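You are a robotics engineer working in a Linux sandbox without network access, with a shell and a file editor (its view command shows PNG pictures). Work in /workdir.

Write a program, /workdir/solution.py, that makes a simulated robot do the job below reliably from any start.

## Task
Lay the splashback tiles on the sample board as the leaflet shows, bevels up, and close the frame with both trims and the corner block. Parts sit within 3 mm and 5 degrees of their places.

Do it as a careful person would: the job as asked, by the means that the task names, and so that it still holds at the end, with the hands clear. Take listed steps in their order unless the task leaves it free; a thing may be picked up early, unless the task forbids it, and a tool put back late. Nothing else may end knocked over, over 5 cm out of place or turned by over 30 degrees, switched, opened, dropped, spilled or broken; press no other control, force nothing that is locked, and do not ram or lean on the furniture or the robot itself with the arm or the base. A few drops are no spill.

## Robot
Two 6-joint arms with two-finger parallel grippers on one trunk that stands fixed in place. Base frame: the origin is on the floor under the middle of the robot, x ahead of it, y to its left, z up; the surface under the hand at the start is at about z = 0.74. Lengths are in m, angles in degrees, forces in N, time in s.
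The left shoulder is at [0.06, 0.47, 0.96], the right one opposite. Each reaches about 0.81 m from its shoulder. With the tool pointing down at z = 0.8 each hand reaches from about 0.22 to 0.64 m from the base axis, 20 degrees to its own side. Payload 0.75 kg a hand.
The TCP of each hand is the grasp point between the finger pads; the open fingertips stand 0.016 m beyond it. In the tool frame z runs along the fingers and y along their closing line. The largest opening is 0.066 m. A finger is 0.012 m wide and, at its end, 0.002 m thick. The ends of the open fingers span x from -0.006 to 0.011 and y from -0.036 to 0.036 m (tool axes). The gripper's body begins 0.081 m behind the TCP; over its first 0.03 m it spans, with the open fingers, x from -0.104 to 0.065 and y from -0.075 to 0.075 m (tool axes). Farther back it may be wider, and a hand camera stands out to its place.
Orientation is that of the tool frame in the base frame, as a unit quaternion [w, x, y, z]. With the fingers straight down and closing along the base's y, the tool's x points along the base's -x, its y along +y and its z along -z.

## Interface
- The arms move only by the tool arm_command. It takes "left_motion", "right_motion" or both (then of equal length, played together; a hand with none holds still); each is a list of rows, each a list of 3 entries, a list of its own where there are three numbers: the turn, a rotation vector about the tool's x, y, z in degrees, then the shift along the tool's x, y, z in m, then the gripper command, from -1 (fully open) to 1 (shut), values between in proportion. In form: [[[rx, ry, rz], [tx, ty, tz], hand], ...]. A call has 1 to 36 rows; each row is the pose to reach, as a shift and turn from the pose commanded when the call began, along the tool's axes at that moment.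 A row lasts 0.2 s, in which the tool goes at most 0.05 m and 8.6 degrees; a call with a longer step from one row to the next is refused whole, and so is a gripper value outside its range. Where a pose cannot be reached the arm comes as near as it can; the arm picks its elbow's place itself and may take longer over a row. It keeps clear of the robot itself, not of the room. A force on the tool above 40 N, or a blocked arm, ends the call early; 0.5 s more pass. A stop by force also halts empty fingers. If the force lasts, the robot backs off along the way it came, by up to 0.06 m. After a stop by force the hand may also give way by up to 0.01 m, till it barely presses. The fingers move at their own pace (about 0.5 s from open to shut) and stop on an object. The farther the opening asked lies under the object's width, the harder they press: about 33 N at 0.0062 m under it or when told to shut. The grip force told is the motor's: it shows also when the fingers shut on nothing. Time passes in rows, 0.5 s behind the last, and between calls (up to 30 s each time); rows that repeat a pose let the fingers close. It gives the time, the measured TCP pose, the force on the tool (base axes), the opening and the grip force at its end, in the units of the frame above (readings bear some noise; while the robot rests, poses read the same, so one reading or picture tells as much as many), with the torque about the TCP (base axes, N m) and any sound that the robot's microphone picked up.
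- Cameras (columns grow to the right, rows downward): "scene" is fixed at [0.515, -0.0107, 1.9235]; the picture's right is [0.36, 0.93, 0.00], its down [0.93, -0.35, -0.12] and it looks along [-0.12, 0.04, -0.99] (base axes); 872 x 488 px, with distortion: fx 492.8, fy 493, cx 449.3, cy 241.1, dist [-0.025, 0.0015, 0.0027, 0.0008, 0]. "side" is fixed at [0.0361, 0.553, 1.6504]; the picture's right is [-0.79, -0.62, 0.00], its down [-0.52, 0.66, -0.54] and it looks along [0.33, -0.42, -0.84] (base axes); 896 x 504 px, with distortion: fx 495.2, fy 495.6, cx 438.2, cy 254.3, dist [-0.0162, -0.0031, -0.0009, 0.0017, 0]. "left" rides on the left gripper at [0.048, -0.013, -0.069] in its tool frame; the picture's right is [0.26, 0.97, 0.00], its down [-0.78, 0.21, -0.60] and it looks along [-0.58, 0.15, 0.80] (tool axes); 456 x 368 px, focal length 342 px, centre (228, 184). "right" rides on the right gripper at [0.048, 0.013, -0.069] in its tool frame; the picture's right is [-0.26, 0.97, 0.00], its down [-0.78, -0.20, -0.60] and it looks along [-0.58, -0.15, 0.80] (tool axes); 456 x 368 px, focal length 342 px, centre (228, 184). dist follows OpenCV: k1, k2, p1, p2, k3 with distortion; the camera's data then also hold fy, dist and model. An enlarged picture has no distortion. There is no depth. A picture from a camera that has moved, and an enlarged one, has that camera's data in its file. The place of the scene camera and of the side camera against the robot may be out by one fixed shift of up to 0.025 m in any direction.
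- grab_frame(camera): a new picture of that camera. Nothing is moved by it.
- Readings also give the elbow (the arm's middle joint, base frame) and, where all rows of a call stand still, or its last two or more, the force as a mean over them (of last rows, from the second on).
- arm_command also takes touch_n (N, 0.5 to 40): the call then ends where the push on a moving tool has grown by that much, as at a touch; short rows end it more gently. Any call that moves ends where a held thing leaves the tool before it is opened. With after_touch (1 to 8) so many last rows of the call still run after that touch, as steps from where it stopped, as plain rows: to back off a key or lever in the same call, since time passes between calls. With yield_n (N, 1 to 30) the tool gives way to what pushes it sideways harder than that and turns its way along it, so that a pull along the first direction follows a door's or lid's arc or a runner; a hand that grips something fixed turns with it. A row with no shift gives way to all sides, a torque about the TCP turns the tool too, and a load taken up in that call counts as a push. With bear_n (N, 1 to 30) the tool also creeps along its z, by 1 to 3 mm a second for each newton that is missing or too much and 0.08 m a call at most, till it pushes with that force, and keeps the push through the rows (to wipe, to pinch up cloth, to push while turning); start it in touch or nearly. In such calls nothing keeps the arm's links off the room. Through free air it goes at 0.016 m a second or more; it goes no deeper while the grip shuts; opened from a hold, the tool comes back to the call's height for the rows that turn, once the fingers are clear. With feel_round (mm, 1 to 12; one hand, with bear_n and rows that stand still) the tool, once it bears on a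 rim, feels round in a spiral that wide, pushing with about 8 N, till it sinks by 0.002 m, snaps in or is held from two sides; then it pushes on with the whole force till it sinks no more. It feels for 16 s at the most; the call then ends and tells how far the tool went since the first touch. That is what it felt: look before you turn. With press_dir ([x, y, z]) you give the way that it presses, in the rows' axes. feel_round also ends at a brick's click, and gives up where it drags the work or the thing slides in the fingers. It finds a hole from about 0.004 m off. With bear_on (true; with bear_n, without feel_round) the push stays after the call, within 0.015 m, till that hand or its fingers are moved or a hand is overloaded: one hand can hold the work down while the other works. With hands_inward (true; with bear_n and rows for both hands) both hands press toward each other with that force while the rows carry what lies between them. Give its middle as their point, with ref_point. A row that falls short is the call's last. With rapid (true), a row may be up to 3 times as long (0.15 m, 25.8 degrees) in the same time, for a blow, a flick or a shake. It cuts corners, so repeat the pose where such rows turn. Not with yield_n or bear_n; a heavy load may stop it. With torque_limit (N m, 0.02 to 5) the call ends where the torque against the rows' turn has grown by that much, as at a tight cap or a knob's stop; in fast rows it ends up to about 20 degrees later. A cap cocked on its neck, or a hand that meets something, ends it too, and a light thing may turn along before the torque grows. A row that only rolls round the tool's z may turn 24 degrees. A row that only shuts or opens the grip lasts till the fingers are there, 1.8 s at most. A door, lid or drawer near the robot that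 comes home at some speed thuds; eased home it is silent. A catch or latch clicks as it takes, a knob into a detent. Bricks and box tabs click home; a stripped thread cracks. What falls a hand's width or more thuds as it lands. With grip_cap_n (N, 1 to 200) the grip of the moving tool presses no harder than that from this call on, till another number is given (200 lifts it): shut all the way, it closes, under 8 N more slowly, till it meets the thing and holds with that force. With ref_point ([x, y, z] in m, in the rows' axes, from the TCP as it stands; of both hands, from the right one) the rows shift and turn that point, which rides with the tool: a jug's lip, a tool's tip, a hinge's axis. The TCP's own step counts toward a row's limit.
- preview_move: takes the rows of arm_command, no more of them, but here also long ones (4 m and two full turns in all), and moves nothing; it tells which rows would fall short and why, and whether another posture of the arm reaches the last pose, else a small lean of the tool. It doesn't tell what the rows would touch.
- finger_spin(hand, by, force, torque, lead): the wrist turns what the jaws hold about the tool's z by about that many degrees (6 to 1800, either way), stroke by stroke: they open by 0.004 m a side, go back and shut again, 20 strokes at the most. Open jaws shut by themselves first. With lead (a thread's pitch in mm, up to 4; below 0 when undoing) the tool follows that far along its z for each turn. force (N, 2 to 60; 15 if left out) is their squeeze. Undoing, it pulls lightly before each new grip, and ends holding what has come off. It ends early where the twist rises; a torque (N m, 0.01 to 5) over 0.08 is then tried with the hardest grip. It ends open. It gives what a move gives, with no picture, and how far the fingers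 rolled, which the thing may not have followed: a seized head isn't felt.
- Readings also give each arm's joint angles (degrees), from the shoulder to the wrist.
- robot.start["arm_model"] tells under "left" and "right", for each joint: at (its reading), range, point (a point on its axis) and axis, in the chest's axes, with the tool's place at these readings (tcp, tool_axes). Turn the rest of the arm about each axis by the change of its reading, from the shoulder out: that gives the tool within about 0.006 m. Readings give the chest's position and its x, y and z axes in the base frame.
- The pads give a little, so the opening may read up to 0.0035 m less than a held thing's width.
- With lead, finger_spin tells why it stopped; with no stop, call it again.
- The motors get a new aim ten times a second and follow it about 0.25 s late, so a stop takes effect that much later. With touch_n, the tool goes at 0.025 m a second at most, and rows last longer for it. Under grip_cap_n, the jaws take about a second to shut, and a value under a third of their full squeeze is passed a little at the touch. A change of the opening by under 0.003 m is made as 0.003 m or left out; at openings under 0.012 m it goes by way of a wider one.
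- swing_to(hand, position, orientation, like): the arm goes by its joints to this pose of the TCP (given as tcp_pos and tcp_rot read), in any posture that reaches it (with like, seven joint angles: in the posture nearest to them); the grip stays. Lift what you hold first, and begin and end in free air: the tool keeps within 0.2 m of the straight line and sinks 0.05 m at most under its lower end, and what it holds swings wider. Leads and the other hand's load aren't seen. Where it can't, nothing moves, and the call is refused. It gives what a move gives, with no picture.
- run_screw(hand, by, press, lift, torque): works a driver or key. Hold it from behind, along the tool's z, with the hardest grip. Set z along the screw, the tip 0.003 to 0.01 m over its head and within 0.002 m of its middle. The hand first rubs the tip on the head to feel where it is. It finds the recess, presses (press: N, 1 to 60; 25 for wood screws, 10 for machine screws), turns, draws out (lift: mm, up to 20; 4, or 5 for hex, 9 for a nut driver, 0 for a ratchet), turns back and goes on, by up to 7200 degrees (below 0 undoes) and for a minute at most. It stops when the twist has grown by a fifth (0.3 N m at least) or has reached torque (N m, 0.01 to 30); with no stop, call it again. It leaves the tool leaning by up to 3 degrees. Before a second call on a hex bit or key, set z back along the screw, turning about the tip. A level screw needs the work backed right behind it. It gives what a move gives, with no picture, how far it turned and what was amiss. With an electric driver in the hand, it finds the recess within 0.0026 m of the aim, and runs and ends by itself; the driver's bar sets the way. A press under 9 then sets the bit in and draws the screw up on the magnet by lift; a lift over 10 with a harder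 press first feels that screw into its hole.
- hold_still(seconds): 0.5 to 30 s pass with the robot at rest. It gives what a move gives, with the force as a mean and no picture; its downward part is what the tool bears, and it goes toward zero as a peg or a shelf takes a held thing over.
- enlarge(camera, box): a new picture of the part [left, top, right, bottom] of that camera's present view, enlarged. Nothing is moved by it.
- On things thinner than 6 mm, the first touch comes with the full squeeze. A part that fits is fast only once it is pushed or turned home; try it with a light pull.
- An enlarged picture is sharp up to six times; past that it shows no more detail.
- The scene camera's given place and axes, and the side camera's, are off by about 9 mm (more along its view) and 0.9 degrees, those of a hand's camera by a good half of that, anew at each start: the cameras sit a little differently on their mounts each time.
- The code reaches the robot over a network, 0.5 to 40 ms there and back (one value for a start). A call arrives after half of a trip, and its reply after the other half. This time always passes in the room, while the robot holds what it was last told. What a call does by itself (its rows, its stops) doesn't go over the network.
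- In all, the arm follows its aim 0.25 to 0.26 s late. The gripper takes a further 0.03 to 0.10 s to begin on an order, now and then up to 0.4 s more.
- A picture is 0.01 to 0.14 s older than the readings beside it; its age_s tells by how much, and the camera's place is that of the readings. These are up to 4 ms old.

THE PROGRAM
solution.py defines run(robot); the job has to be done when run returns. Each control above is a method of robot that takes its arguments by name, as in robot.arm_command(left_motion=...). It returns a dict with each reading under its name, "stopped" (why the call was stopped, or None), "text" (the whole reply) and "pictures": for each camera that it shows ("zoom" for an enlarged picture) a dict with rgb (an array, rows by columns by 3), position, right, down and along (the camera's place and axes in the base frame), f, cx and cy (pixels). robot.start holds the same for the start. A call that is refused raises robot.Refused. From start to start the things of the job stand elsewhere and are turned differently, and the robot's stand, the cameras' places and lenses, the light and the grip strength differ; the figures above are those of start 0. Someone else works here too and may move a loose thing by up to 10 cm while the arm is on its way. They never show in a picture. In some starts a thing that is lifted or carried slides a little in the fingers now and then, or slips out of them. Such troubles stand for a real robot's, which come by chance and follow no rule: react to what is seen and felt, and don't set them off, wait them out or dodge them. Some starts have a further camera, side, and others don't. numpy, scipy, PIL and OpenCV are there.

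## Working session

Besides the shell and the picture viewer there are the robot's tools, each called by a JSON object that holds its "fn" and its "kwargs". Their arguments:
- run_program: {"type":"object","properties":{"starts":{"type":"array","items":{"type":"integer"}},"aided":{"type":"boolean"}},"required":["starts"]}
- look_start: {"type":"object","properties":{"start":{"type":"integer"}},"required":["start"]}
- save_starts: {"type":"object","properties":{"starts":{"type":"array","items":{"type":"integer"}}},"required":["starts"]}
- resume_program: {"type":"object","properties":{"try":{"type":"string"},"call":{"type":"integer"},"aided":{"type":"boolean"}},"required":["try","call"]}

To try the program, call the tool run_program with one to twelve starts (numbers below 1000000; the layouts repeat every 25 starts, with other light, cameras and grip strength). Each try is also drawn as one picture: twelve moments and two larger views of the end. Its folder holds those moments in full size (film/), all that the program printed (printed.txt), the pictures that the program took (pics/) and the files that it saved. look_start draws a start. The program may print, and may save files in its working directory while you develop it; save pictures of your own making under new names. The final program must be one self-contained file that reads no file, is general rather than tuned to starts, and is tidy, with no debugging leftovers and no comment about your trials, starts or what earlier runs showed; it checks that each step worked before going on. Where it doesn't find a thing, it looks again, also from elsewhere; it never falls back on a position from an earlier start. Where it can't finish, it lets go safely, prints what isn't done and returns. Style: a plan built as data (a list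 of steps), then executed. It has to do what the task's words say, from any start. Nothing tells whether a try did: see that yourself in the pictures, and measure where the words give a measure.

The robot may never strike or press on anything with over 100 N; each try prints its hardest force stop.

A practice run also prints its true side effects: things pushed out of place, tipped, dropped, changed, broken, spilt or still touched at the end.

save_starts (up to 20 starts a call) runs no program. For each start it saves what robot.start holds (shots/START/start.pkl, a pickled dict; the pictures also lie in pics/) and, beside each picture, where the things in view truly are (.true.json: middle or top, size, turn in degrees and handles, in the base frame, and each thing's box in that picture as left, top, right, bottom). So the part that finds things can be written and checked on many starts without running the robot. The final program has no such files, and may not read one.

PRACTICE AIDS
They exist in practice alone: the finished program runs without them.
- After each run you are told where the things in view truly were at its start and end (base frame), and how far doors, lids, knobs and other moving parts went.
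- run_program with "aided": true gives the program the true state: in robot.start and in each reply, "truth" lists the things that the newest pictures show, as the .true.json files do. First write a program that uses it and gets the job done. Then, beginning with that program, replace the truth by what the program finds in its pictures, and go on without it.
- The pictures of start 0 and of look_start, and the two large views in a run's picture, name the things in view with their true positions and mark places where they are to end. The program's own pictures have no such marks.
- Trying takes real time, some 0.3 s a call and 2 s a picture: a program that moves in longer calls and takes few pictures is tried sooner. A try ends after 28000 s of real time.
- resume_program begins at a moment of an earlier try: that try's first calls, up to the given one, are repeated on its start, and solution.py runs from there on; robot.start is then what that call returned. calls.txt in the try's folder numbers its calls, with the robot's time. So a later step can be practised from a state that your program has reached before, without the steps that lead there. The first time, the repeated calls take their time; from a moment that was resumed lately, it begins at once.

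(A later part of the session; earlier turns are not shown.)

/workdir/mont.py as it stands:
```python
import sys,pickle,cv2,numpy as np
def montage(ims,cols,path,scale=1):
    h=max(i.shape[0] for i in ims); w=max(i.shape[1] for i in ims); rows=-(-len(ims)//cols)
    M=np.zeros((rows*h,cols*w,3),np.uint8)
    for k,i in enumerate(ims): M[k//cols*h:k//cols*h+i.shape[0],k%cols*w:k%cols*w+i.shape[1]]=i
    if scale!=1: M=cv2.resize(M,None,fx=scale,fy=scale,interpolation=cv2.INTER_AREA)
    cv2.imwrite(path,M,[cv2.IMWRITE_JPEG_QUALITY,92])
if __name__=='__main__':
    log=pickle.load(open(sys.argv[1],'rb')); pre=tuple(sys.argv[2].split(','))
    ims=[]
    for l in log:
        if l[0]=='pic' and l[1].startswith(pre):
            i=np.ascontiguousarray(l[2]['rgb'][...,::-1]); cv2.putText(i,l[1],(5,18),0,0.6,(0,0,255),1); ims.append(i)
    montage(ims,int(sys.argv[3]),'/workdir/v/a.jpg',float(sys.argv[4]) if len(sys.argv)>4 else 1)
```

```bash
cd /workdir && cat devlib.py x_dev.py tr.sh && ls runs | tail -30 && bash tr.sh 048_start206 | awk 'NR>0' | tail -150 | cut -c1-220
```

```text
import glob,pickle,json,os
for _f in sorted(glob.glob(os.environ.get('SRC','/workdir/src')+'/*.py')): exec(compile(open(_f).read(),_f,'exec'))
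np.set_printoptions(precision=2,suppress=True,linewidth=170)
from mont import montage
def overlay(view,camera,things,reach=3,scale=1):
    im=np.ascontiguousarray(view.rgb[...,::-1]).astype(np.uint8)
    im[view.clear==0]=im[view.clear==0]//2+np.uint8([60,0,60])
    im=cv2.resize(im,None,fx=scale,fy=scale,interpolation=cv2.INTER_CUBIC)
    e=find_edges(view,camera,things,reach)
    if len(e.owner)==0: return im
    poses=np.array([t.pose for t in things]); P=np.einsum('nij,nj->ni',poses[e.owner,:3,:3],e.local)+poses[e.owner,:3,3]
    px=view.project(camera,P); miss=((px-e.pixel)*e.normal).sum(1)
    for p,m,w in zip(px,miss,e.weight):
        c=(0,255,0) if (w>0.15 and abs(m)<1.2) else (0,0,255)
        cv2.circle(im,tuple(np.int32(np.round(((p+0.5)*scale-0.5)*16)).tolist()),14,c,-1,cv2.LINE_AA,4)
    return im
def truth(s):
    th={}
    for f in glob.glob(f'/workdir/shots/{s%25}/pics/*.true.json'):
        for t in json.load(open(f))['things']: th[(t['name'],tuple(t['centre']))]=t
    return list(th.values())
class Fake:
    class Refused(Exception): pass
    def __init__(s,n): s.start=pickle.load(open(f'/workdir/shots/{n%25}/start.pkl','rb'))
def restore(run,n):
    f=glob.glob(f'/workdir/runs/{run}*/state{n:04d}.pkl')[0]; J=Job(Fake(int(f.split('start')[1].split('/')[0])))
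    R=J.room; R.camera,R.leaflet,R.front,th,arms=pickle.load(open(f,'rb')); th=[Thing(*t) for t in th]; R.board,R.parts=th[0],th[1:]; R.stale=False
    for a,s in zip(J.hands.arms,arms): a.mount,a.errors,a.doubt,a.edges,a.calibrated=s; a.busy=False
    return J


# ======== development logging (not part of the final program)
import pickle, time, traceback, builtins
_MAXCALLS, _MAXTROUBLES = 1800, 8
_T = open("trace.txt", "w"); _D = [0]; _PICS = []; _S = {"clock": 0.0, "truth": [], "n": 0}
np.set_printoptions(precision=1, suppress=True, linewidth=200)
def _log(*a):
    _T.write("%6.1f %4d " % (_S["clock"], _S["n"]) + "  " * _D[0] + " ".join(str(x) for x in a) + "\n"); _T.flush()
def print(*a):
    builtins.print("[%.0f s, call %d]" % (_S["clock"], _S["n"]), *a); _log("PRINT", *a); _S["troubles"] = _S.get("troubles", 0) + 1
class _Robot:
    def __init__(s, r): s.r = r; s.start = r.start; s.Refused = r.Refused; _S["truth"] = r.start.get("truth", [])
    def __getattr__(s, name):
        def call(**k):
            _S["n"] += 1
            if _S["n"] > _MAXCALLS or _S.get("troubles", 0) > _MAXTROUBLES: raise KeyError("dev abort")
            r = getattr(s.r, name)(**k)
            _S["clock"] = r.get("clock", _S["clock"])
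            if r.get("truth"): _S["truth"] = r["truth"]
            if name in ("arm_command", "swing_to"):
                odd = [l for l in r["text"].split("\n") if ":" not in l[:22] or l.startswith(("sound", "stopped", "note"))]
                odd = [l for l in odd if l.strip() and not l.startswith(("left_", "right_", "chest", "clock", "left joints allow", "right joints allow"))]
                if odd: _log("TEXT", odd)
            return r
        return call
def _board(pose):
    b = inverse(_J.room.board.pose) @ pose
    return "b(%.1f %.1f %.1f | %.1f %.1f %.1f)" % (*(b[:3, 3] / MM), *(Rotation.from_matrix(b[:3, :3]).as_euler("xyz") / DEG))
def _slotmiss(part):
    best = min(((_J.misfit(part, _J.place(s)), s) for s in SLOTS if s.kind == part.kind), key=lambda p: np.abs(p[0]).max())
    return "slot%s max %.1f" % (best[0].mean(0) / MM, np.abs(best[0]).max() / MM) if np.abs(best[0]).max() < 0.12 else ""
def _wrap(cls, name, before=None, after=None):
    old = getattr(cls, name)
    def new(self, *a, **k):
        if before: _log(name.upper(), before(self, *a, **k))
        _D[0] += 1
        try: r = old(self, *a, **k)
        except Trouble as t:
            _log("!! trouble in", name, t); raise
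        finally: _D[0] -= 1
        if after:
            t = after(self, r, *a, **k)
            if not (isinstance(t, str) and t == "-"): _log(name + ":", t)
        return r
    setattr(cls, name, new)
def _tilt(p): return "tilt %.0f" % np.degrees(np.arccos(min(1, -p[2, 2])))
def _miss(arm, pose): return "miss %s rot %s F %s" % ((apply(arm.tool, TIP) - apply(pose, TIP)) / MM, difference(arm.tool, pose)[3:] / DEG, np.array(arm.reply[arm.side + "_contact_force"]))
def _overlay(view, camera, things):
    im = np.ascontiguousarray(view.rgb[..., ::-1]).astype(np.uint8); raw = cv2.imencode(".jpg", im, [1, 93])[1]
    return raw, view.clear.copy() if view.clear.size < 2e5 else None
_FITS = []
_fit = fit
def fit(views, camera, covariance, things, doubts, *a, **k):
    before = [(t.kind, t.pose.copy(), t.toppled) for t in things]
    f = _fit(views, camera, covariance, things, doubts, *a, **k)
    _FITS.append((views, camera, covariance, before, [(t.kind, t.pose.copy(), t.toppled) for t in things], f, things)); del _FITS[:-12]
    return f
def _keep(tag, entry):
    views, camera, covariance, before, after, f, things = entry
    for v in views[:12]:
        _PICS.append(dict(screens=[(t.kind, t.pose) for t in v.screens], extra=_S.get("extra"), tag=tag, n=_S["n"], jpg=cv2.imencode(".jpg", v.rgb[..., ::-1].astype(np.uint8), [1, 95])[1], clear=cv2.imencode(".png", v.clear)[1], f=v.f, centre=v.centre, given=v.given,
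                          camera0=camera, covariance=covariance, camera=f.camera, before=before, after=after))
_look = Hands.look
def look(self, arm, part=None, guesses=(), rough=False):
    _FITS.clear(); tool = arm.tool; ok = "raised"; _S["extra"] = (arm.mount, arm.width, arm.side)
    try:
        ok = _look(self, arm, part, guesses, rough); return ok
    finally:
        if _FITS:
            e = max(_FITS, key=lambda e: e[5].matched[e[6][-1]].sum()); f, things = e[5], e[6]
            _keep("look %s %s" % (arm.side, ok), e if ok is True else _FITS[0])
            d = difference(arm.tool, tool)
            _log("look#%d" % (len(_PICS) - 1), ok, "fits", len(_FITS), "share %.2f of %d" % (f.share(*things), sum(v.sum() for v in f.stations.values())), "tool moved", (apply(arm.tool, TIP) - apply(tool, TIP)) / MM, d[3:] / DEG,
                 *([part.kind, f.matched[things[-1]], f.stations[things[-1]], "vs guess", difference(part.pose, guesses[0][0]) / np.r_[[MM] * 3, [DEG] * 3], _board(part.pose), _slotmiss(part)] if part else []),
                 "refuted", [t.kind for t in things if f.refutes(t)] or "")
Hands.look = look
_wrap(Job, "do", lambda s, step: (step.action, [str(x) for x in step.slots][:1]))
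_wrap(Job, "let_go", lambda s: "")
_wrap(Hands, "carry", lambda s, p: "%s %s %s cost %.1f %s off %.0f spots %d" % (p.arm.side, p.part.kind, p.part.place / MM, p.cost, _tilt(p.grip), apply(p.grip, TIP)[0] / MM, len(p.spots)))
_wrap(Hands, "take", lambda s, a, p, g: "", lambda s, r, a, p, g: "width %.1f %s" % (a.width / MM, _miss(a, p.pose @ g)))
_wrap(Hands, "put", lambda s, a, sp: "")
_wrap(Hands, "push", lambda s, st, ah, ex: "%s %s shift %s %s cost %.1f expect %s" % (st.arm.side, st.part.kind, st.shift / MM, _tilt(st.start), st.cost, _slotmiss(Thing(st.part.kind, ex))))
_wrap(Hands, "bear_on", lambda s, st: "%s at %s shift %s %s" % (st.arm.side, st.start[:3, 3] / MM, st.shift / MM, _tilt(st.start)), lambda s, r, st: "height %.1f" % (r / MM))
_wrap(Hands, "calibrate", lambda s, a: a.side, lambda s, r, a: "errors %s %s" % (a.errors[:6] / DEG, a.errors[6:9] / MM))
_wrap(Hands, "park", None)
_wrap(Arm, "glide", None, lambda s, r, pose, *a, **k: _miss(s, pose))
_settle = Arm.settle
def settle(self, miss, tol, tries):
    n = _S["n"]; m = miss(self.tool); _settle(self, miss, tol, tries); _log("settle x%d" % (_S["n"] - n), m[:4] / MM, "->", miss(self.tool)[:4] / MM)
Arm.settle = settle
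_wrap(Arm, "descend", None, lambda s, r, pose: _miss(s, pose))
_wrap(Hands, "thread", None, lambda s, r, a, pose, drop: "drop %.1f %s" % (drop / MM, r))
_wrap(Hands, "set_down", None, lambda s, r, a, pose: r)
_wrap(Arm, "set_fingers", None, lambda s, r, o: "asked %.1f width %.1f force %s" % (o / MM, s.width / MM, s.reply[s.side + "_gripper_force"]))
def _laid(s):
    out = []
    for k, slot in enumerate(SLOTS):
        for p in s.parts:
            m = _J.misfit(p, _J.place(slot)) / MM
            if p.kind == slot.kind and np.abs(m.mean(0)).max() < 20:
                out.append("%d:%.1f,%.1f" % (k, *m.mean(0)[:2]) + ("/%.1f" % (wrap(yaw_of(p.pose) - yaw_of(_J.place(slot)), p.shape.period) / DEG)))
    return " ".join(out)
def _surveyed(s, r, *a):
    _FITS and _PICS.extend(dict(tag="survey", n=_S["n"], jpg=cv2.imencode(".jpg", v.rgb[..., ::-1].astype(np.uint8), [1, 95])[1], clear=cv2.imencode(".png", v.clear)[1], f=v.f, centre=v.centre, given=v.given,
                 camera0=s.camera, camera=s.camera, before=None, after=[(t.kind, t.pose.copy(), t.toppled) for t in s.things]) for v in r)
    pickle.dump((s.camera, s.leaflet, s.front, [(t.kind, t.pose, t.toppled) for t in s.things], [(a.mount, a.errors, a.doubt, a.edges, a.calibrated) for a in _J.hands.arms]), open("state%04d.pkl" % _S["n"], "wb"))
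    return "pics to #%d; %d parts, missing %s; laid: %s" % (len(_PICS) - 1, len(s.parts), [k for k in STOCK if s.missing(k)], _laid(s)) + "".join(" %s:%s" % (p.kind.split()[0] + "-TOPPLED" * p.toppled, _board(p.pose).replace(" ", "_")) for p in s.parts if p.toppled or not s.rests(p))
_wrap(Room, "survey", None, _surveyed)
_find_hole = find_hole
def find_hole(v, camera, pose):
    r = _find_hole(v, camera, pose)
    _PICS.append(dict(tag="hole", n=_S["n"], jpg=cv2.imencode(".jpg", v.rgb[..., ::-1].astype(np.uint8), [1, 95])[1], clear=cv2.imencode(".png", v.clear)[1], f=v.f, centre=v.centre, given=v.given,
                 camera0=camera, camera=camera, before=None, after=[(t.kind, t.pose.copy(), t.toppled) for t in _J.room.things]))
    _log("hole#%d" % (len(_PICS) - 1), None if r is None else r / MM); return r
_wrap(Room, "refine", None, lambda s, r, p: _slotmiss(p))
def _held(s): return (_slotmiss(Thing(s.load.kind, s.tool @ inverse(s.grip))) + " " + _board(s.tool @ inverse(s.grip)) + " F %s" % np.array(s.reply[s.side + "_contact_force"])) if s.load else ""
_wrap(Arm, "follow", None, lambda s, r, *a, **k: _held(s) if s.load and len(s.load.shape.holes) else "-")
_wrap(Arm, "rock", lambda s, f, sp: _held(s), lambda s, r, f, sp: _held(s))
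_read = Arm.read
def read(self, reply): _read(self, reply); self.reply = reply
Arm.read = read
_wrap(Hands, "scout", lambda s: "", lambda s, r: [k for k in STOCK if s.room.missing(k)])
_Job = Job
def Job(robot):
    global _J
    _J = _Job(robot); return _J
_run = run
def run(robot):
    t0 = time.process_time()
    robot.start.setdefault("pictures", {})
    if "scene" not in robot.start["pictures"]: robot.start["pictures"].update(robot.grab_frame(camera="scene")["pictures"])
    try: _run(_Robot(robot))
    except Exception:
        builtins.print(traceback.format_exc()[-700:] if 'dev abort' not in traceback.format_exc() else 'dev abort')
    finally:
        pickle.dump(_PICS, open("pics.pkl", "wb")); builtins.print("cpu %.0f s" % (time.process_time() - t0))
# tr.sh RUN [pattern] : filtered trace
grep -v "joints allow a turn about the tool's z of: \[[-0-9., ]*\]\"\]$" runs/$1*/trace.txt | grep -E "${2:-.}" | sed -E 's/ +/ /g; s/\[ /[/g; s/refuted $//; s/tool moved/tm/; s/ fits 1//' 
043_start16
044_start16
045_start205
045_start206
045_start207
045_start208
045_start209
045_start210
045_start211
045_start212
045_start213
045_start214
046_start215
046_start216
046_start217
046_start218
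046_start219
046_start220
046_start221
046_start222
046_start223
046_start224
046_start225
046_start226
047_start218
047_start223
048_start205
048_start206
048_start207
048_start218
2330.3 1530 TAKE 
2331.7 1532 look#538 True share 0.98 of 141 tm [0.6 0.1 0.5] [0. -0. 0.] short trim [122. 16.] [124. 17.] vs guess [-0.3 0. -0. -0. -0. 0. ] b(110.5 -484.4 -0.0 | 0.0 -0.0 -25.5) 
2331.7 1532 settle x0 [1.9 1.3] -> [1.9 1.3]
2333.4 1533 glide: miss [1.3 1.5 -1.3] rot [0.3 -0.1 -0.2] F [-4.3 -1.1 1.9]
2333.4 1533 descend: miss [1.3 1.5 -1.3] rot [0.3 -0.1 -0.2] F [-4.3 -1.1 1.9]
2334.5 1534 set_fingers: asked 7.0 width 15.3 force 21.6
2334.5 1534 take: width 15.3 miss [1.8 1.6 -1. ] rot [0.2 -0.3 -0.1] F [-6.1 -3. 1.8]
2334.5 1534 PUT 
2339.8 1535 follow: slot[-3.4 -1. 25.1] max 25.6 b(-102.9 -306.8 36.7 | -0.1 0.2 0.4) F [-4. -5.1 1.5]
2339.8 1536 look#539 True fits 3 share 0.96 of 291 tm [0.7 -0.1 0.2] [0.2 -0.5 -0.2] short trim [53. 13.] [63. 15.] vs guess [0.3 0.1 2.4 0.3 -0.9 -0.1] b(-102.6 -306.8 39.2 | 0.2 -0.7 0.3) slot[-3.1 -1. 27.6] max 28.8 
2341.0 1537 follow: slot[-0.2 2.9 20.6] max 21.4 b(-99.7 -302.9 32.2 | 0.6 -0.4 0.2) F [-4.4 -3.2 2.5]
2341.0 1537 glide: miss [-1.9 1.1 0.8] rot [0.1 0.1 0.2] F [-4.4 -3.2 2.5]
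2341.0 1538 look#540 True share 0.95 of 239 tm [-0.4 0.1 -0.4] [-0.1 0. 0. ] short trim [55. 13.] [63. 15.] vs guess [-1.1 0.5 -0.3 -0. 0. 0.1] b(-100.8 -302.7 31.9 | 0.4 -0.4 0.2) slot[-1.3 3.1 20.3] max 21.1 
2341.0 1539 hole#541 None
2341.0 1540 hole#542 [-1.2 -2. ]
2341.0 1540 refine: slot[-1.9 2. 20.3] max 21.1
2341.9 1541 settle x1 [-3.8 0.2 -3.8 -0.1] -> [-0.3 0.1 -0.3 -0.4]
2343.4 1542 follow: slot[-0.5 -0.6 9.9] max 10.2 b(-100.0 -306.4 21.5 | 0.6 0.1 -0.4) F [-3.2 -3.5 7.6]
2344.3 1543 follow: slot[0.1 -0. 10.1] max 10.2 b(-99.4 -305.8 21.7 | 0.2 0.1 -0.0) F [-5.3 -5.7 4.5]
2344.3 1543 glide: miss [0.1 -0. 2.2] rot [0.2 0.1 -0. ] F [-5.3 -5.7 4.5]
2344.3 1543 ROCK slot[0.1 -0. 10.1] max 10.2 b(-99.4 -305.8 21.7 | 0.2 0.1 -0.0) F [-5.3 -5.7 4.5]
2348.0 1544 rock: slot[0.1 0.1 10.2] max 10.3 b(-99.4 -305.7 21.8 | -0.1 -0.0 0.1) F [-5.1 -3.5 5.6]
2348.9 1545 follow: slot[0.4 0.2 10.3] max 10.5 b(-99.1 -305.6 21.9 | -0.1 -0.1 0.1) F [-7.4 -5.4 9.4]
2348.9 1545 glide: miss [0.3 0.2 3.7] rot [-0.1 -0.1 0.1] F [-7.4 -5.4 9.4]
2348.9 1545 ROCK slot[0.4 0.2 10.3] max 10.5 b(-99.1 -305.6 21.9 | -0.1 -0.1 0.1) F [-7.4 -5.4 9.4]
2352.6 1546 rock: slot[0.7 0.3 10.2] max 10.6 b(-98.8 -305.5 21.8 | -0.1 -0.2 0.2) F [-8. -7.6 10.9]
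2353.5 1547 follow: slot[0.7 0.1 10. ] max 10.2 b(-98.8 -305.7 21.6 | -0.1 -0.1 0.1) F [-12.5 -9.9 11.5]
2353.5 1547 glide: miss [0.6 0.1 4.9] rot [-0.1 -0.1 0.1] F [-12.5 -9.9 11.5]
2353.5 1547 ROCK slot[0.7 0.1 10. ] max 10.2 b(-98.8 -305.7 21.6 | -0.1 -0.1 0.1) F [-12.5 -9.9 11.5]
2357.2 1548 rock: slot[0.8 -0.1 9.8] max 10.0 b(-98.7 -305.9 21.4 | 0.1 -0.1 -0.2) F [-10.6 -8.1 10.8]
2358.1 1549 follow: slot[0.8 -0.2 10.1] max 10.7 b(-98.7 -306.0 21.7 | 0.1 -0.3 -0.3) F [-6. -4.8 12.4]
2358.1 1549 glide: miss [0.8 0. 5.8] rot [0.1 -0.3 -0.3] F [-6. -4.8 12.4]
2358.1 1549 ROCK slot[0.8 -0.2 10.1] max 10.7 b(-98.7 -306.0 21.7 | 0.1 -0.3 -0.3) F [-6. -4.8 12.4]
2361.8 1550 rock: slot[0.9 0.2 9.3] max 10.1 b(-98.6 -305.6 20.9 | -0.1 -0.5 0.2) F [-6.4 -4.7 9.8]
2362.8 1551 follow: slot[0.8 0. 9.3] max 10.0 b(-98.7 -305.8 20.9 | 0.0 -0.4 0.1) F [2.2 2.1 0.9]
2362.8 1551 glide: miss [-0.1 -0.1 0.1] rot [0.1 0.1 -0.1] F [2.2 2.1 0.9]
2362.8 1552 look#543 True share 0.97 of 192 tm [-0.3 0.1 -0.4] [-0. -0. 0.] short trim [56. 14.] [60. 15.] vs guess [-0.4 0.5 -0. 0.1 0.3 0.1] b(-99.2 -304.4 20.9 | 0.0 -0.1 0.6) slot[0.3 1.4 9.3] max 9.4 
2362.8 1552 thread: drop 8.0 True
2364.5 1553 set_fingers: asked 23.0 width 23.4 force 0.1
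2370.6 1557 survey: pics to #544; 17 parts, missing []; laid: 0:1.1,0.4/0.0 1:1.1,0.6/0.0 2:1.1,-0.6/0.0 3:1.4,0.8/-0.0 4:1.4,1.4/0.1 5:1.5,0.7/-0.0 6:1.4,0.4/-0.0 7:1.5,0.4/0.2 8:1.9,0.6/0.0 9:1.8,1.1/0.2 10:0.9,1.0/0.2
2378.6 1559 look#545 True share 0.97 of 259 tm [-0.5 0.4 -0.3] [-0.1 0.3 0.1] short trim [107. 3.] [110. 8.] vs guess [-0.1 1.4 0. -0. 0. 0.5] b(-98.3 -307.8 11.6 | 0.0 -0.0 0.6) slot[1.2 -2. -0. ] max 3.0 
2378.6 1559 BEAR_ON right at [553.3 -179.2 780.3] shift [-0. -55. 0.] tilt 15
2382.4 1561 look#546 True share 0.98 of 252 tm [0.4 -0.4 -0. ] [0. -0. -0.1] 
2383.8 1562 set_fingers: asked 0.0 width 0.0 force 22.4
2383.8 1562 settle x0 [0.5 -0.9] -> [0.5 -0.9]
2384.9 1563 glide: miss [0.9 1.3 3.2] rot [0.1 -0.4 0.2] F [-1.3 0.2 6.1]
2391.3 1565 bear_on: height -18.2
2397.9 1569 survey: pics to #547; 17 parts, missing []; laid: 0:1.1,0.4/0.0 1:1.1,0.6/0.0 2:1.0,-0.3/0.0 3:1.4,0.8/-0.0 4:1.4,1.4/0.1 5:1.4,0.7/0.0 6:1.4,0.1/-0.1 7:1.5,0.4/0.2 8:1.9,1.8/-0.0 9:1.8,2.8/0.2 10:0.9,1.0/0.2
2397.9 1581 survey: pics to #559; 17 parts, missing []; laid: 0:1.2,0.7/-0.0 1:1.1,0.7/-0.0 2:1.1,-0.4/0.0 3:1.5,0.8/-0.1 4:1.5,1.5/0.0 5:1.5,0.6/-0.0 6:1.4,-0.6/-0.1 7:1.4,0.3/0.6 8:2.0,0.6/0.0 9:1.8,1.1/0.2 10:0.9,0.9/
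2397.9 1581 CARRY right short trim [549.6 -179.2 758.6] cost 1.7 tilt 12 off 0 spots 4
2414.0 1583 look#560 True share 0.95 of 282 tm [0. 0.2 0.1] [-0. 0. 0.] short trim [90. 6.] [101. 6.] vs guess [3.5 1.5 3.3 1. 4.3 -1.3] b(-97.5 -305.9 21.9 | 1.0 8.5 -0.8) slot[2. -0.1 10.3] max 25.1 
2419.5 1586 survey: pics to #561; 17 parts, missing []; laid: 0:1.1,0.5/0.0 1:1.1,0.6/0.0 2:1.1,-0.5/0.0 3:1.4,0.8/0.1 4:1.4,1.4/0.0 5:1.5,0.7/0.0 6:1.5,0.5/-0.0 7:1.6,0.4/0.2 8:1.9,0.6/0.0 9:1.8,1.1/0.2 10:0.8,0.9/0.5 1
2419.5 1586 CARRY right short trim [552.8 -177.1 756.5] cost 1.8 tilt 12 off 0 spots 4
2425.3 1588 look#562 True fits 2 share 0.94 of 400 tm [-0.1 0.1 0.2] [0. -0.1 0.2] short trim [88. 1.] [97. 11.] vs guess [2.8 0.8 -4.9 -34.5 0.6 -1.4] b(-95.0 -304.6 11.6 | 0.0 -0.0 -1.3) slot[4.5 1.2 -0. ] max 4.7 
2431.3 1591 survey: pics to #563; 17 parts, missing []; laid: 0:1.0,0.6/0.0 1:1.1,0.6/0.0 2:1.0,-0.6/0.1 3:1.4,0.8/-0.0 4:1.4,1.4/0.1 5:1.4,0.8/-0.0 6:1.4,0.4/0.0 7:1.5,0.4/0.1 8:1.9,0.7/0.0 9:1.8,1.1/0.2 10:0.9,1.0/-0.2
2431.3 1591 BEAR_ON right at [495.7 -177.8 780.7] shift [-0. 0. -0.] tilt 0
2436.5 1593 look#564 True share 0.97 of 468 tm [-0.2 1. 0.1] [0.1 0.1 0. ] 
2437.9 1594 set_fingers: asked 0.0 width 0.0 force 21.8
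2437.9 1594 settle x0 [-0.6 1.3] -> [-0.6 1.3]
2438.8 1595 glide: miss [-0.2 1.3 5.7] rot [0.2 -0.2 -0.2] F [-0.1 -1.1 17.1]
2443.8 1597 bear_on: height 8.3
2443.8 1597 BEAR_ON right at [607. -176.9 780. ] shift [0. -0. 0.] tilt 25
2446.8 1599 look#565 True share 0.95 of 437 tm [0.3 -1.2 -0.8] [-0.1 -0.1 -0.4] 
2448.2 1600 set_fingers: asked 0.0 width 0.0 force 21.9
2448.2 1600 settle x0 [-0.6 1.6] -> [-0.6 1.6]
2449.4 1601 glide: miss [-1.4 0.5 -0. ] rot [0.1 0.2 0.1] F [0.5 1. 2.1]
2454.6 1603 bear_on: height 0.8
2454.6 1603 BEAR_ON right at [602. -176.8 780. ] shift [4. -0. 0.] tilt 25
2455.7 1605 look#566 True share 0.97 of 499 tm [0.5 0.2 0.2] [-0. -0.2 0. ] 
2457.1 1606 set_fingers: asked 0.0 width 0.0 force 20.3
2457.1 1606 settle x0 [0.8 0.9] -> [0.8 0.9]
2458.4 1607 glide: miss [-0.8 0.3 -0.6] rot [-0.2 -0. -0. ] F [-9.4 -5.1 6.2]
2463.3 1609 bear_on: height 0.8
2463.3 1609 BEAR_ON right at [495.7 -177.8 780.7] shift [-0. 0. -0.] tilt 0
2466.2 1611 look#567 True share 0.96 of 509 tm [0.3 -0.1 -0. ] [0. 0.1 0.2] 
2467.6 1612 set_fingers: asked 0.0 width 0.0 force 22.0
2468.3 1613 settle x1 [0.3 2. ] -> [-0.3 1.2]
2469.4 1614 glide: miss [0.1 1.4 4.8] rot [-0.1 -0.3 0.3] F [-1.6 -1.1 12. ]
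2474.4 1616 bear_on: height 6.0
2474.4 1616 BEAR_ON right at [607. -176.9 780. ] shift [0. -0. 0.] tilt 25
2477.4 1618 look#568 True share 0.95 of 422 tm [-1. -0.2 -0.3] [0.1 -0. -0.2] 
2478.8 1619 set_fingers: asked 0.0 width 0.0 force 22.3
2478.8 1619 settle x0 [-0.2 1. ] -> [-0.2 1. ]
2479.9 1620 glide: miss [-0.8 0.7 -1.3] rot [-0.2 0.2 0.2] F [-7.3 -5. 5.9]
2484.7 1622 bear_on: height 0.8
2484.7 1622 CARRY right short trim [552.4 -179.8 755. ] cost 3.9 tilt 12 off 0 spots 4
2489.4 1624 look#569 True share 0.95 of 238 tm [0.6 -0.3 0.8] [-0.1 -0. 0.1] short trim [98. 5.] [103. 11.] vs guess [9.5 2.4 2.1 1.5 0.5 0.3] b(-88.7 -305.5 17.1 | 1.5 0.5 0.4) slot[10.8 0.3 5.5] max 10.9 
2494.8 1627 survey: pics to #570; 17 parts, missing []; laid: 0:1.0,0.7/0.1 1:1.1,0.7/0.0 2:1.1,-0.3/0.1 3:1.4,0.8/0.0 4:1.4,1.5/0.0 5:1.4,0.7/-0.0 6:1.4,-0.1/-0.1 7:1.5,0.4/0.1 8:1.9,0.6/0.0 9:1.8,0.5/0.2 10:0.9,1.0/0.2
2494.8 1627 CARRY right short trim [546.7 -178.2 758.3] cost 1.8 tilt 12 off 0 spots 4
2501.5 1629 look#571 True share 0.99 of 258 tm [-0.7 0.7 -0.1] [0. 0.1 0.1] short trim [104. 7.] [105. 7.] vs guess [3.6 0.4 -1.2 1.2 -0.8 -0.2] b(-100.3 -306.0 17.1 | 1.2 3.2 -0.0) slot[-0.8 -0.2 5.5] max 11.1 
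2501.5 1629 TAKE 
2503.1 1631 look#572 True share 1.00 of 201 tm [-0.1 0.1 0.3] [-0. 0. -0.1] short trim [90. 8.] [91. 8.] vs guess [0.1 0.3 0. 0. -0. 0.1] b(-100.2 -305.7 17.1 | 1.2 3.2 0.1) slot[-0.7 0.1 5.5] max 11.1 
2503.1 1631 settle x0 [-0.5 0.8] -> [-0.5 0.8]
2504.3 1632 glide: miss [0.7 1.2 -0.1] rot [0.3 -0.1 0.2] F [1.4 0.5 1.7]
2504.3 1632 descend: miss [0.7 1.2 -0.1] rot [0.3 -0.1 0.2] F [1.4 0.5 1.7]
2505.4 1633 set_fingers: asked 7.0 width 15.0 force 26.2
2505.4 1633 take: width 15.0 miss [0.9 0.7 -0.5] rot [0.2 -0.1 0.2] F [-1.5 -0.2 5.5]
2505.4 1633 PUT 
2507.1 1634 follow: slot[-0.3 1.3 28. ] max 28.4 b(-99.8 -304.5 39.6 | 0.2 0.2 0.1) F [12.2 6.8 -3.9]
2507.1 1635 look#573 True share 0.98 of 144 tm [0.2 -0.4 -0.2] [-0. 0. 0.] short trim [45. 0.] [48. 0.] vs guess [-0.1 -0.4 -0.1 0.1 0.2 0.1] b(-99.9 -304.8 39.6 | 0.3 0.4 0.2) slot[-0.4 1. 28. ] max 28.7 
2508.1 1636 follow: slot[1. 1. 20.2] max 20.7 b(-98.5 -304.8 31.8 | 0.6 -0.3 0.2) F [0.9 -0.1 1.8]
2508.1 1636 glide: miss [-0.7 -0.2 0.9] rot [0.2 0.2 0.2] F [0.9 -0.1 1.8]
2508.1 1637 look#574 True share 0.97 of 135 tm [0.1 -0.2 0. ] [0. -0. -0.] short trim [45. 0.] [49. 0.] vs guess [0.5 -0.3 -0.3 0.2 0.3 -0. ] b(-98.0 -305.1 31.4 | 0.6 0.0 0.0) slot[1.5 0.7 19.8] max 20.0 
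2508.1 1638 hole#575 None
2508.1 1639 hole#576 None
2508.1 1639 refine: slot[1.1 0.7 19.8] max 20.0
2508.9 1640 settle x1 [-0.8 -0.6 -0.8 -0.5] -> [-0.1 0.2 -0.1 0.5]
2510.4 1641 follow: slot[-0.9 -0.3 7.9] max 9.0 b(-100.4 -306.1 19.5 | 0.4 0.6 0.0) F [-4.1 -2.1 4.7]
2511.3 1642 follow: slot[0.4 -0.2 6. ] max 6.2 b(-99.1 -306.0 17.6 | 0.1 0.1 0.1) F [-6.3 -5.1 4.9]
2511.3 1642 glide: miss [0.4 -0.2 1. ] rot [0.1 0.1 0.1] F [-6.3 -5.1 4.9]
2512.2 1643 follow: slot[0.3 -0.2 6.1] max 6.3 b(-99.2 -306.0 17.7 | 0.1 0.1 0.1) F [3.1 0.8 -0.4]
2512.2 1643 glide: miss [-0.1 -0. 0.1] rot [-0. 0. 0.] F [3.1 0.8 -0.4]
2512.2 1644 look#577 True share 0.97 of 117 tm [-0. -0.1 -0.1] [0. -0. 0.] short trim [46. 0.] [50. 0.] vs guess [0.3 -0. 0.4 0.2 1.4 0.1] b(-98.9 -305.9 18.1 | 0.2 1.6 0.2) slot[0.6 -0.1 6.5] max 9.2 
2512.2 1644 thread: drop 5.0 True
2513.2 1645 set_fingers: asked 23.0 width 22.8 force 0.0
2519.7 1649 survey: pics to #578; 17 parts, missing []; laid: 0:1.1,0.7/0.0 1:1.1,0.6/0.0 2:1.1,-0.8/0.1 3:1.4,0.8/0.1 4:1.4,1.4/0.0 5:1.5,0.7/0.0 6:1.5,0.5/0.1 7:1.6,0.4/0.2 8:1.9,0.6/0.0 9:1.8,1.1/0.2 10:0.8,1.0/0.5 11
2519.7 1649 BEAR_ON right at [495.7 -177.5 780.7] shift [-0. 0. 0.] tilt 0
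2524.8 1651 look#579 True share 0.96 of 449 tm [0.1 0.7 0. ] [0.1 -0. 0.1] 
2526.2 1652 set_fingers: asked 0.0 width 0.0 force 20.7
2527.0 1653 settle x1 [3.2 -0.6] -> [0.8 1.4]
2528.0 1654 glide: miss [2.8 1.9 4.6] rot [0.2 -0.3 -0.1] F [-1.3 -1.4 10.5]
2533.2 1656 bear_on: height 6.1
2533.2 1656 BEAR_ON right at [607. -176.5 780. ] shift [0. -0. -0.] tilt 25
2536.1 1658 look#580 True share 0.97 of 468 tm [-0.1 -0.6 -0.5] [-0. -0.1 -0.2] 
2537.6 1659 set_fingers: asked 0.0 width 0.0 force 22.8
2538.4 1660 settle x1 [1. 2.3] -> [-0.1 -0.5]
2539.6 1661 glide: miss [0.6 1.3 1.1] rot [0.2 -0.2 0.1] F [1.4 0.7 1.8]
2544.6 1663 bear_on: height -1.2
2544.6 1663 BEAR_ON right at [602. -176.5 780. ] shift [4. -0. -0.] tilt 25
2545.7 1665 look#581 True share 0.97 of 502 tm [0. 0.2 -0. ] [-0. -0.1 -0. ] 
2547.1 1666 set_fingers: asked 0.0 width 0.0 force 22.2
2547.1 1666 settle x0 [1.2 0.8] -> [1.2 0.8]
2548.4 1667 glide: miss [-1.4 -0.4 -2.5] rot [0.1 -0.1 -0. ] F [-1.6 -1.7 2.8]
2553.2 1669 bear_on: height -1.5
2553.2 1669 BEAR_ON right at [495.7 -177.5 780.7] shift [-0. 0. 0.] tilt 0
2556.2 1671 look#582 True share 0.98 of 485 tm [0.7 -0.1 0.6] [-0. 0.1 0.1] 
2557.6 1672 set_fingers: asked 0.0 width 0.0 force 22.6
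2557.6 1672 settle x0 [-0.3 -1.7] -> [-0.3 -1.7]
2558.7 1673 glide: miss [-1.8 -1.2 -2.4] rot [-0.2 0.4 -0.1] F [-3.7 -2.6 3.8]
2563.5 1675 bear_on: height 0.0
2563.5 1675 BEAR_ON right at [607. -176.5 780. ] shift [0. -0. -0.] tilt 25
2566.5 1677 look#583 True share 0.98 of 478 tm [-0.9 0.2 -0.5] [0.1 0. -0.1] 
2567.9 1678 set_fingers: asked 0.0 width 0.0 force 20.8
2567.9 1678 settle x0 [-0.3 0.7] -> [-0.3 0.7]
2569.2 1679 glide: miss [-1.2 0. 0.2] rot [0. -0.1 0.1] F [-8.1 -5.4 2.5]
2574.2 1681 bear_on: height -1.5
2574.2 1681 DO ('check', ['the black tile in row 1, place 1'])
2580.0 1695 survey: pics to #595; 17 parts, missing []; laid: 0:1.2,0.7/-0.0 1:1.2,0.7/0.0 2:1.1,0.0/0.0 3:1.5,0.9/-0.1 4:1.5,1.5/0.0 5:1.5,0.7/-0.0 6:1.5,-0.1/-0.2 7:1.4,0.3/0.7 8:1.9,0.6/-0.0 9:1.8,1.1/0.1 10:0.9,0.9/0
2580.0 1695 LET_GO 
2580.0 1695 PRINT All tiles are laid and the frame is closed.
```

```bash
cd /workdir && bash tr.sh 048_start206 ' (1557|1569|1581|1586|1591|1627|1649) survey' | sed -E 's/laid: 0.* 9:/ 9:/' ; echo; bash tr.sh 048_start206 | awk '$2>=1275 && $2<=1420' | grep -vE 'glide|settle|set_fingers|follow' | sed -E 's/laid: 0.* 9:/ 9:/' | cut -c1-260
```

```text
2007.0 1285 survey: pics to #383; 17 parts, missing [];  9:1.9,1.0/0.2 10:0.9,1.0/0.2 11:1.9,1.6/0.5 12:1.6,-3.2/1.1 13:1.1,-6.0/1.4
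2007.0 1285 CARRY left long trim [355.4 42. 740. ] cost 0.1 tilt 0 off 0 spots 120
2036.1 1287 look#384 True share 0.95 of 222 tm [-0.5 -0.8 1. ] [0. 0.1 -0.1] long trim [126. 11.] [129. 11.] vs guess [0.2 -0.1 -0. 0. 0. 0. ] b(-296.7 -87.9 -0.0 | 0.0 0.0 -99.7) slot[-89.7 61. -11.6] max 114.7 
2036.1 1287 TAKE 
2037.5 1289 look#385 True share 0.96 of 163 tm [0.5 0.2 0.1] [0. -0. 0.] long trim [117. 11.] [123. 11.] vs guess [-0.4 -0.4 0. -0. 0. -0.1] b(-297.1 -88.2 -0.0 | 0.0 0.0 -99.8) slot[-90.1 60.7 -11.6] max 115.3 
2039.6 1291 descend: miss [-0.7 -1.4 -0.1] rot [0. -0. -0.] F [1.3 -1.4 1.9]
2040.7 1292 take: width 15.0 miss [-0.7 -1.4 -0.2] rot [0. -0. -0.] F [0.2 0.8 4.3]
2040.7 1292 PUT 
2043.9 1294 look#386 True share 0.77 of 101 tm [0.1 -0.2 -0.3] [0. -0. 0.1] long trim [53. 0.] [61. 0.] vs guess [-0.1 -0.6 0.7 -0.8 -0. -0. ] b(-253.0 78.8 39.2 | 0.3 -0.8 -89.8) 
2046.0 1296 look#387 True fits 3 share 0.77 of 65 tm [0. -0.1 -0.1] [0. -0. 0.] long trim [50. 0.] [60. 0.] vs guess [-0.1 -0.2 -0.4 0.1 0.1 -0. ] b(-169.5 172.1 37.7 | -0.4 0.6 -59.2) 
2048.8 1298 set_down: True
2056.6 1303 survey: pics to #388; 17 parts, missing [];  9:1.9,1.0/0.2 10:0.9,1.0/0.3 11:1.9,1.6/0.5 12:1.6,-3.2/1.1 13:1.1,-6.0/1.4
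2056.6 1303 PRINT Trouble: no half tile can be reached.
2056.6 1303 LET_GO 
2056.6 1315 survey: pics to #400; 17 parts, missing [];  9:1.9,1.0/0.2 10:0.9,1.0/0.2 11:1.9,1.6/0.5 12:1.6,-3.2/1.1 13:1.0,-6.0/1.5
2056.6 1315 PRINT Trouble: no half tile can be reached.
2056.6 1315 LET_GO 
2056.6 1327 survey: pics to #412; 17 parts, missing [];  9:1.9,1.0/0.2 10:0.9,1.0/0.2 11:1.9,1.6/0.5 12:1.6,-3.2/1.1 13:1.0,-6.0/1.4
2056.6 1327 PRINT Trouble: no half tile can be reached.
2056.6 1327 LET_GO 
2056.6 1339 survey: pics to #424; 17 parts, missing [];  9:1.9,1.0/0.2 10:0.9,1.0/0.2 11:1.9,1.6/0.5 12:1.6,-3.2/1.1 13:1.0,-6.0/1.4
2056.6 1339 PRINT Trouble: no half tile can be reached.
2056.6 1339 LET_GO 
2056.6 1351 survey: pics to #436; 17 parts, missing [];  9:1.9,1.0/0.2 10:0.9,1.0/0.2 11:1.9,1.6/0.5 12:1.6,-3.2/1.1 13:1.0,-6.0/1.5
2056.6 1351 CALIBRATE right
2095.4 1357 look#437 True share 0.98 of 1107 tm [0.2 0.2 -1. ] [0. -0.1 0.1] 
2099.6 1359 look#438 True share 0.97 of 888 tm [0.4 0.1 1.2] [-0. 0.1 -0. ] 
2103.3 1361 look#439 True share 0.97 of 342 tm [-0. -0.2 -0.1] [0.4 0.2 -0.1] 
2110.8 1363 look#440 True share 0.95 of 891 tm [0. -0.2 0.3] [-0.5 0.1 0.6] 
2113.7 1365 look#441 True share 0.95 of 488 tm [-0.4 0.1 -0.5] [0.2 -0.1 -0.3] 
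2113.7 1365 calibrate: errors [0.5 0.1 0.5 -3.1 0.1 -1. ] [-13.5 -12.5 2.1]
2113.7 1365 CALIBRATE left
2126.6 1373 look#442 True share 0.91 of 1439 tm [-0.1 -0.3 -0.7] [-0. -0.1 0. ] 
2130.9 1375 look#443 True share 0.98 of 551 tm [0.3 0.1 0.4] [-0. 0. 0.] 
2135.4 1377 look#444 True share 0.99 of 148 tm [2.4 -2.1 2.3] [-0.2 0. -0. ] 
2142.8 1379 look#445 True share 0.86 of 1539 tm [-0.8 0.8 -1.1] [0.1 -0.1 0.2] 
2145.7 1381 look#446 True share 0.93 of 483 tm [-1.4 0.1 0.2] [0. 0. 0.] 
2145.7 1381 calibrate: errors [0.9 0.2 0.2 -5.3 -0.2 0. ] [-6.9 -11. -0.1]
2151.1 1395 survey: pics to #458; 17 parts, missing [];  9:1.9,1.0/0.2 10:0.9,1.0/0.2 11:1.9,1.6/0.5 12:1.6,-3.2/1.1 13:1.0,-6.0/1.4
2151.1 1395 PRINT Trouble: no half tile can be reached.
2151.1 1395 LET_GO 
2151.1 1407 survey: pics to #470; 17 parts, missing [];  9:1.9,1.0/0.2 10:0.9,1.0/0.2 11:1.9,1.6/0.5 12:1.6,-3.2/1.1 13:1.1,-6.0/1.5
2151.1 1407 PRINT Trouble: no half tile can be reached.
2151.1 1407 LET_GO 
2151.1 1419 survey: pics to #482; 17 parts, missing [];  9:1.9,1.0/0.2 10:0.9,1.0/0.2 11:1.9,1.6/0.5 12:1.6,-3.2/1.1 13:1.1,-6.0/1.5
2151.1 1419 PRINT Trouble: no half tile can be reached.
2151.1 1419 LET_GO 
```

```bash
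cd /workdir && cat show.py x_drop4.py
```

```text
# python3 show.py rundir i j k ...  -> v/a.jpg  (overlay of logged looks; suffix b = before fit, r = raw)
from devlib import *
import sys
def load(run): return pickle.load(open(glob.glob(f'/workdir/runs/{run}*/pics.pkl')[0],'rb'))
def view_of(e):
    v=View.__new__(View); v.rgb=cv2.imdecode(e['jpg'],1)[...,::-1].astype(np.float32); v.clear=cv2.imdecode(e['clear'],0); v.f,v.centre,v.given=e['f'],e['centre'],e['given']; v.screens=[Thing(*t) for t in e.get('screens',[])]; return v
def wire(v,camera,things,sc,box):
    x0,y0,x1,y1=box
    im=cv2.resize(np.ascontiguousarray(v.rgb[y0:y1,x0:x1,::-1]).astype(np.uint8),None,fx=sc,fy=sc,interpolation=cv2.INTER_CUBIC)
    for k,t in enumerate(things):
        for s in t.shape.solids:
            for j in (1,2):
                P=s.points[:,j]
                if np.isnan(P).any(): continue
                for p in v.project(camera,apply(t.pose,P)):
                    cv2.circle(im,tuple(np.int32(np.round(((p-(x0,y0)+0.5)*sc-0.5)*16)).tolist()),18,[(0,255,255),(0,255,0),(0,0,255),(255,255,0),(255,0,255)][k%5],-1,cv2.LINE_AA,4)
    return im
if __name__=='__main__':
    L=load(sys.argv[1]); ims=[]
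    for a in sys.argv[2:]:
        e=L[int(a.rstrip('br'))]; v=view_of(e); b=a.endswith('b')
        sc=(1.5 if len(sys.argv)<7 else 1) if v.rgb.shape[1]<500 else 0.8
        if a.endswith('r'): im=cv2.resize(v.rgb[...,::-1].astype(np.uint8),None,fx=sc,fy=sc,interpolation=cv2.INTER_CUBIC)
        else: im=overlay(v,e['camera0' if b else 'camera'],[Thing(*t) for t in e['before' if b else 'after']],2,sc)
        cv2.putText(im,a+' '+e['tag'],(4,16),0,0.55,(0,255,255),1); ims.append(im)
    h=max(i.shape[0] for i in ims); w=max(i.shape[1] for i in ims); c=min(len(ims),max(1,1400//w))
    ims=[np.pad(i,((0,h-i.shape[0]),(0,w-i.shape[1]),(0,0))) for i in ims]; ims+=[ims[0]*0]*(-len(ims)%c)
    cv2.imwrite('v/a.jpg',np.vstack([np.hstack(ims[k:k+c]) for k in range(0,len(ims),c)]),[1,88])
# dev: lets some tiles fall from the carry over the laid field or the fixed trims
_DROP = dict(left=4, rng=None)
_MAXTROUBLES, _MAXCALLS = 30, 2500
_put2 = Hands.put
def put(self, arm, spots):
    part, room = arm.load, self.room
    if _DROP["rng"] is None: _DROP["rng"] = np.random.default_rng(int(abs(room.camera[0, 3]) * 1e7))
    rng = _DROP["rng"]; laid = [p for p in room.parts if p is not part and _J.settled(p)]
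    if _DROP["left"] and not part.shape.holes and len(laid) >= 2 and rng.random() < 0.35:
        _, pose = self.choose(arm, spots)
        for _ in range(30):
            p = laid[rng.integers(len(laid))].place + rng.normal(0, 0.025, 3)
            there = flat(p[0], p[1], pose[2, 3], yaw_of(pose) + rng.normal(0, 0.3))
            if strain(arm, self.hoisted(there @ arm.grip, self.outline(arm))) < 2 and room.headroom(apply(shifted(there, UP * 0.03) @ arm.grip, HAND)) > 0.01:
                _DROP["left"] -= 1; shut = arm.opening
                self.travel(arm, shifted(there, UP * rng.uniform(0.03, 0.05)) @ arm.grip); _log("DROP", part.kind, _board(arm.tool @ inverse(arm.grip)))
                arm.set_fingers(OPEN); arm.glide(shifted(arm.tool, UP * 0.02)); arm.set_fingers(shut)
                raise Trouble("dropped for a test")
    return _put2(self, arm, spots)
Hands.put = put
```

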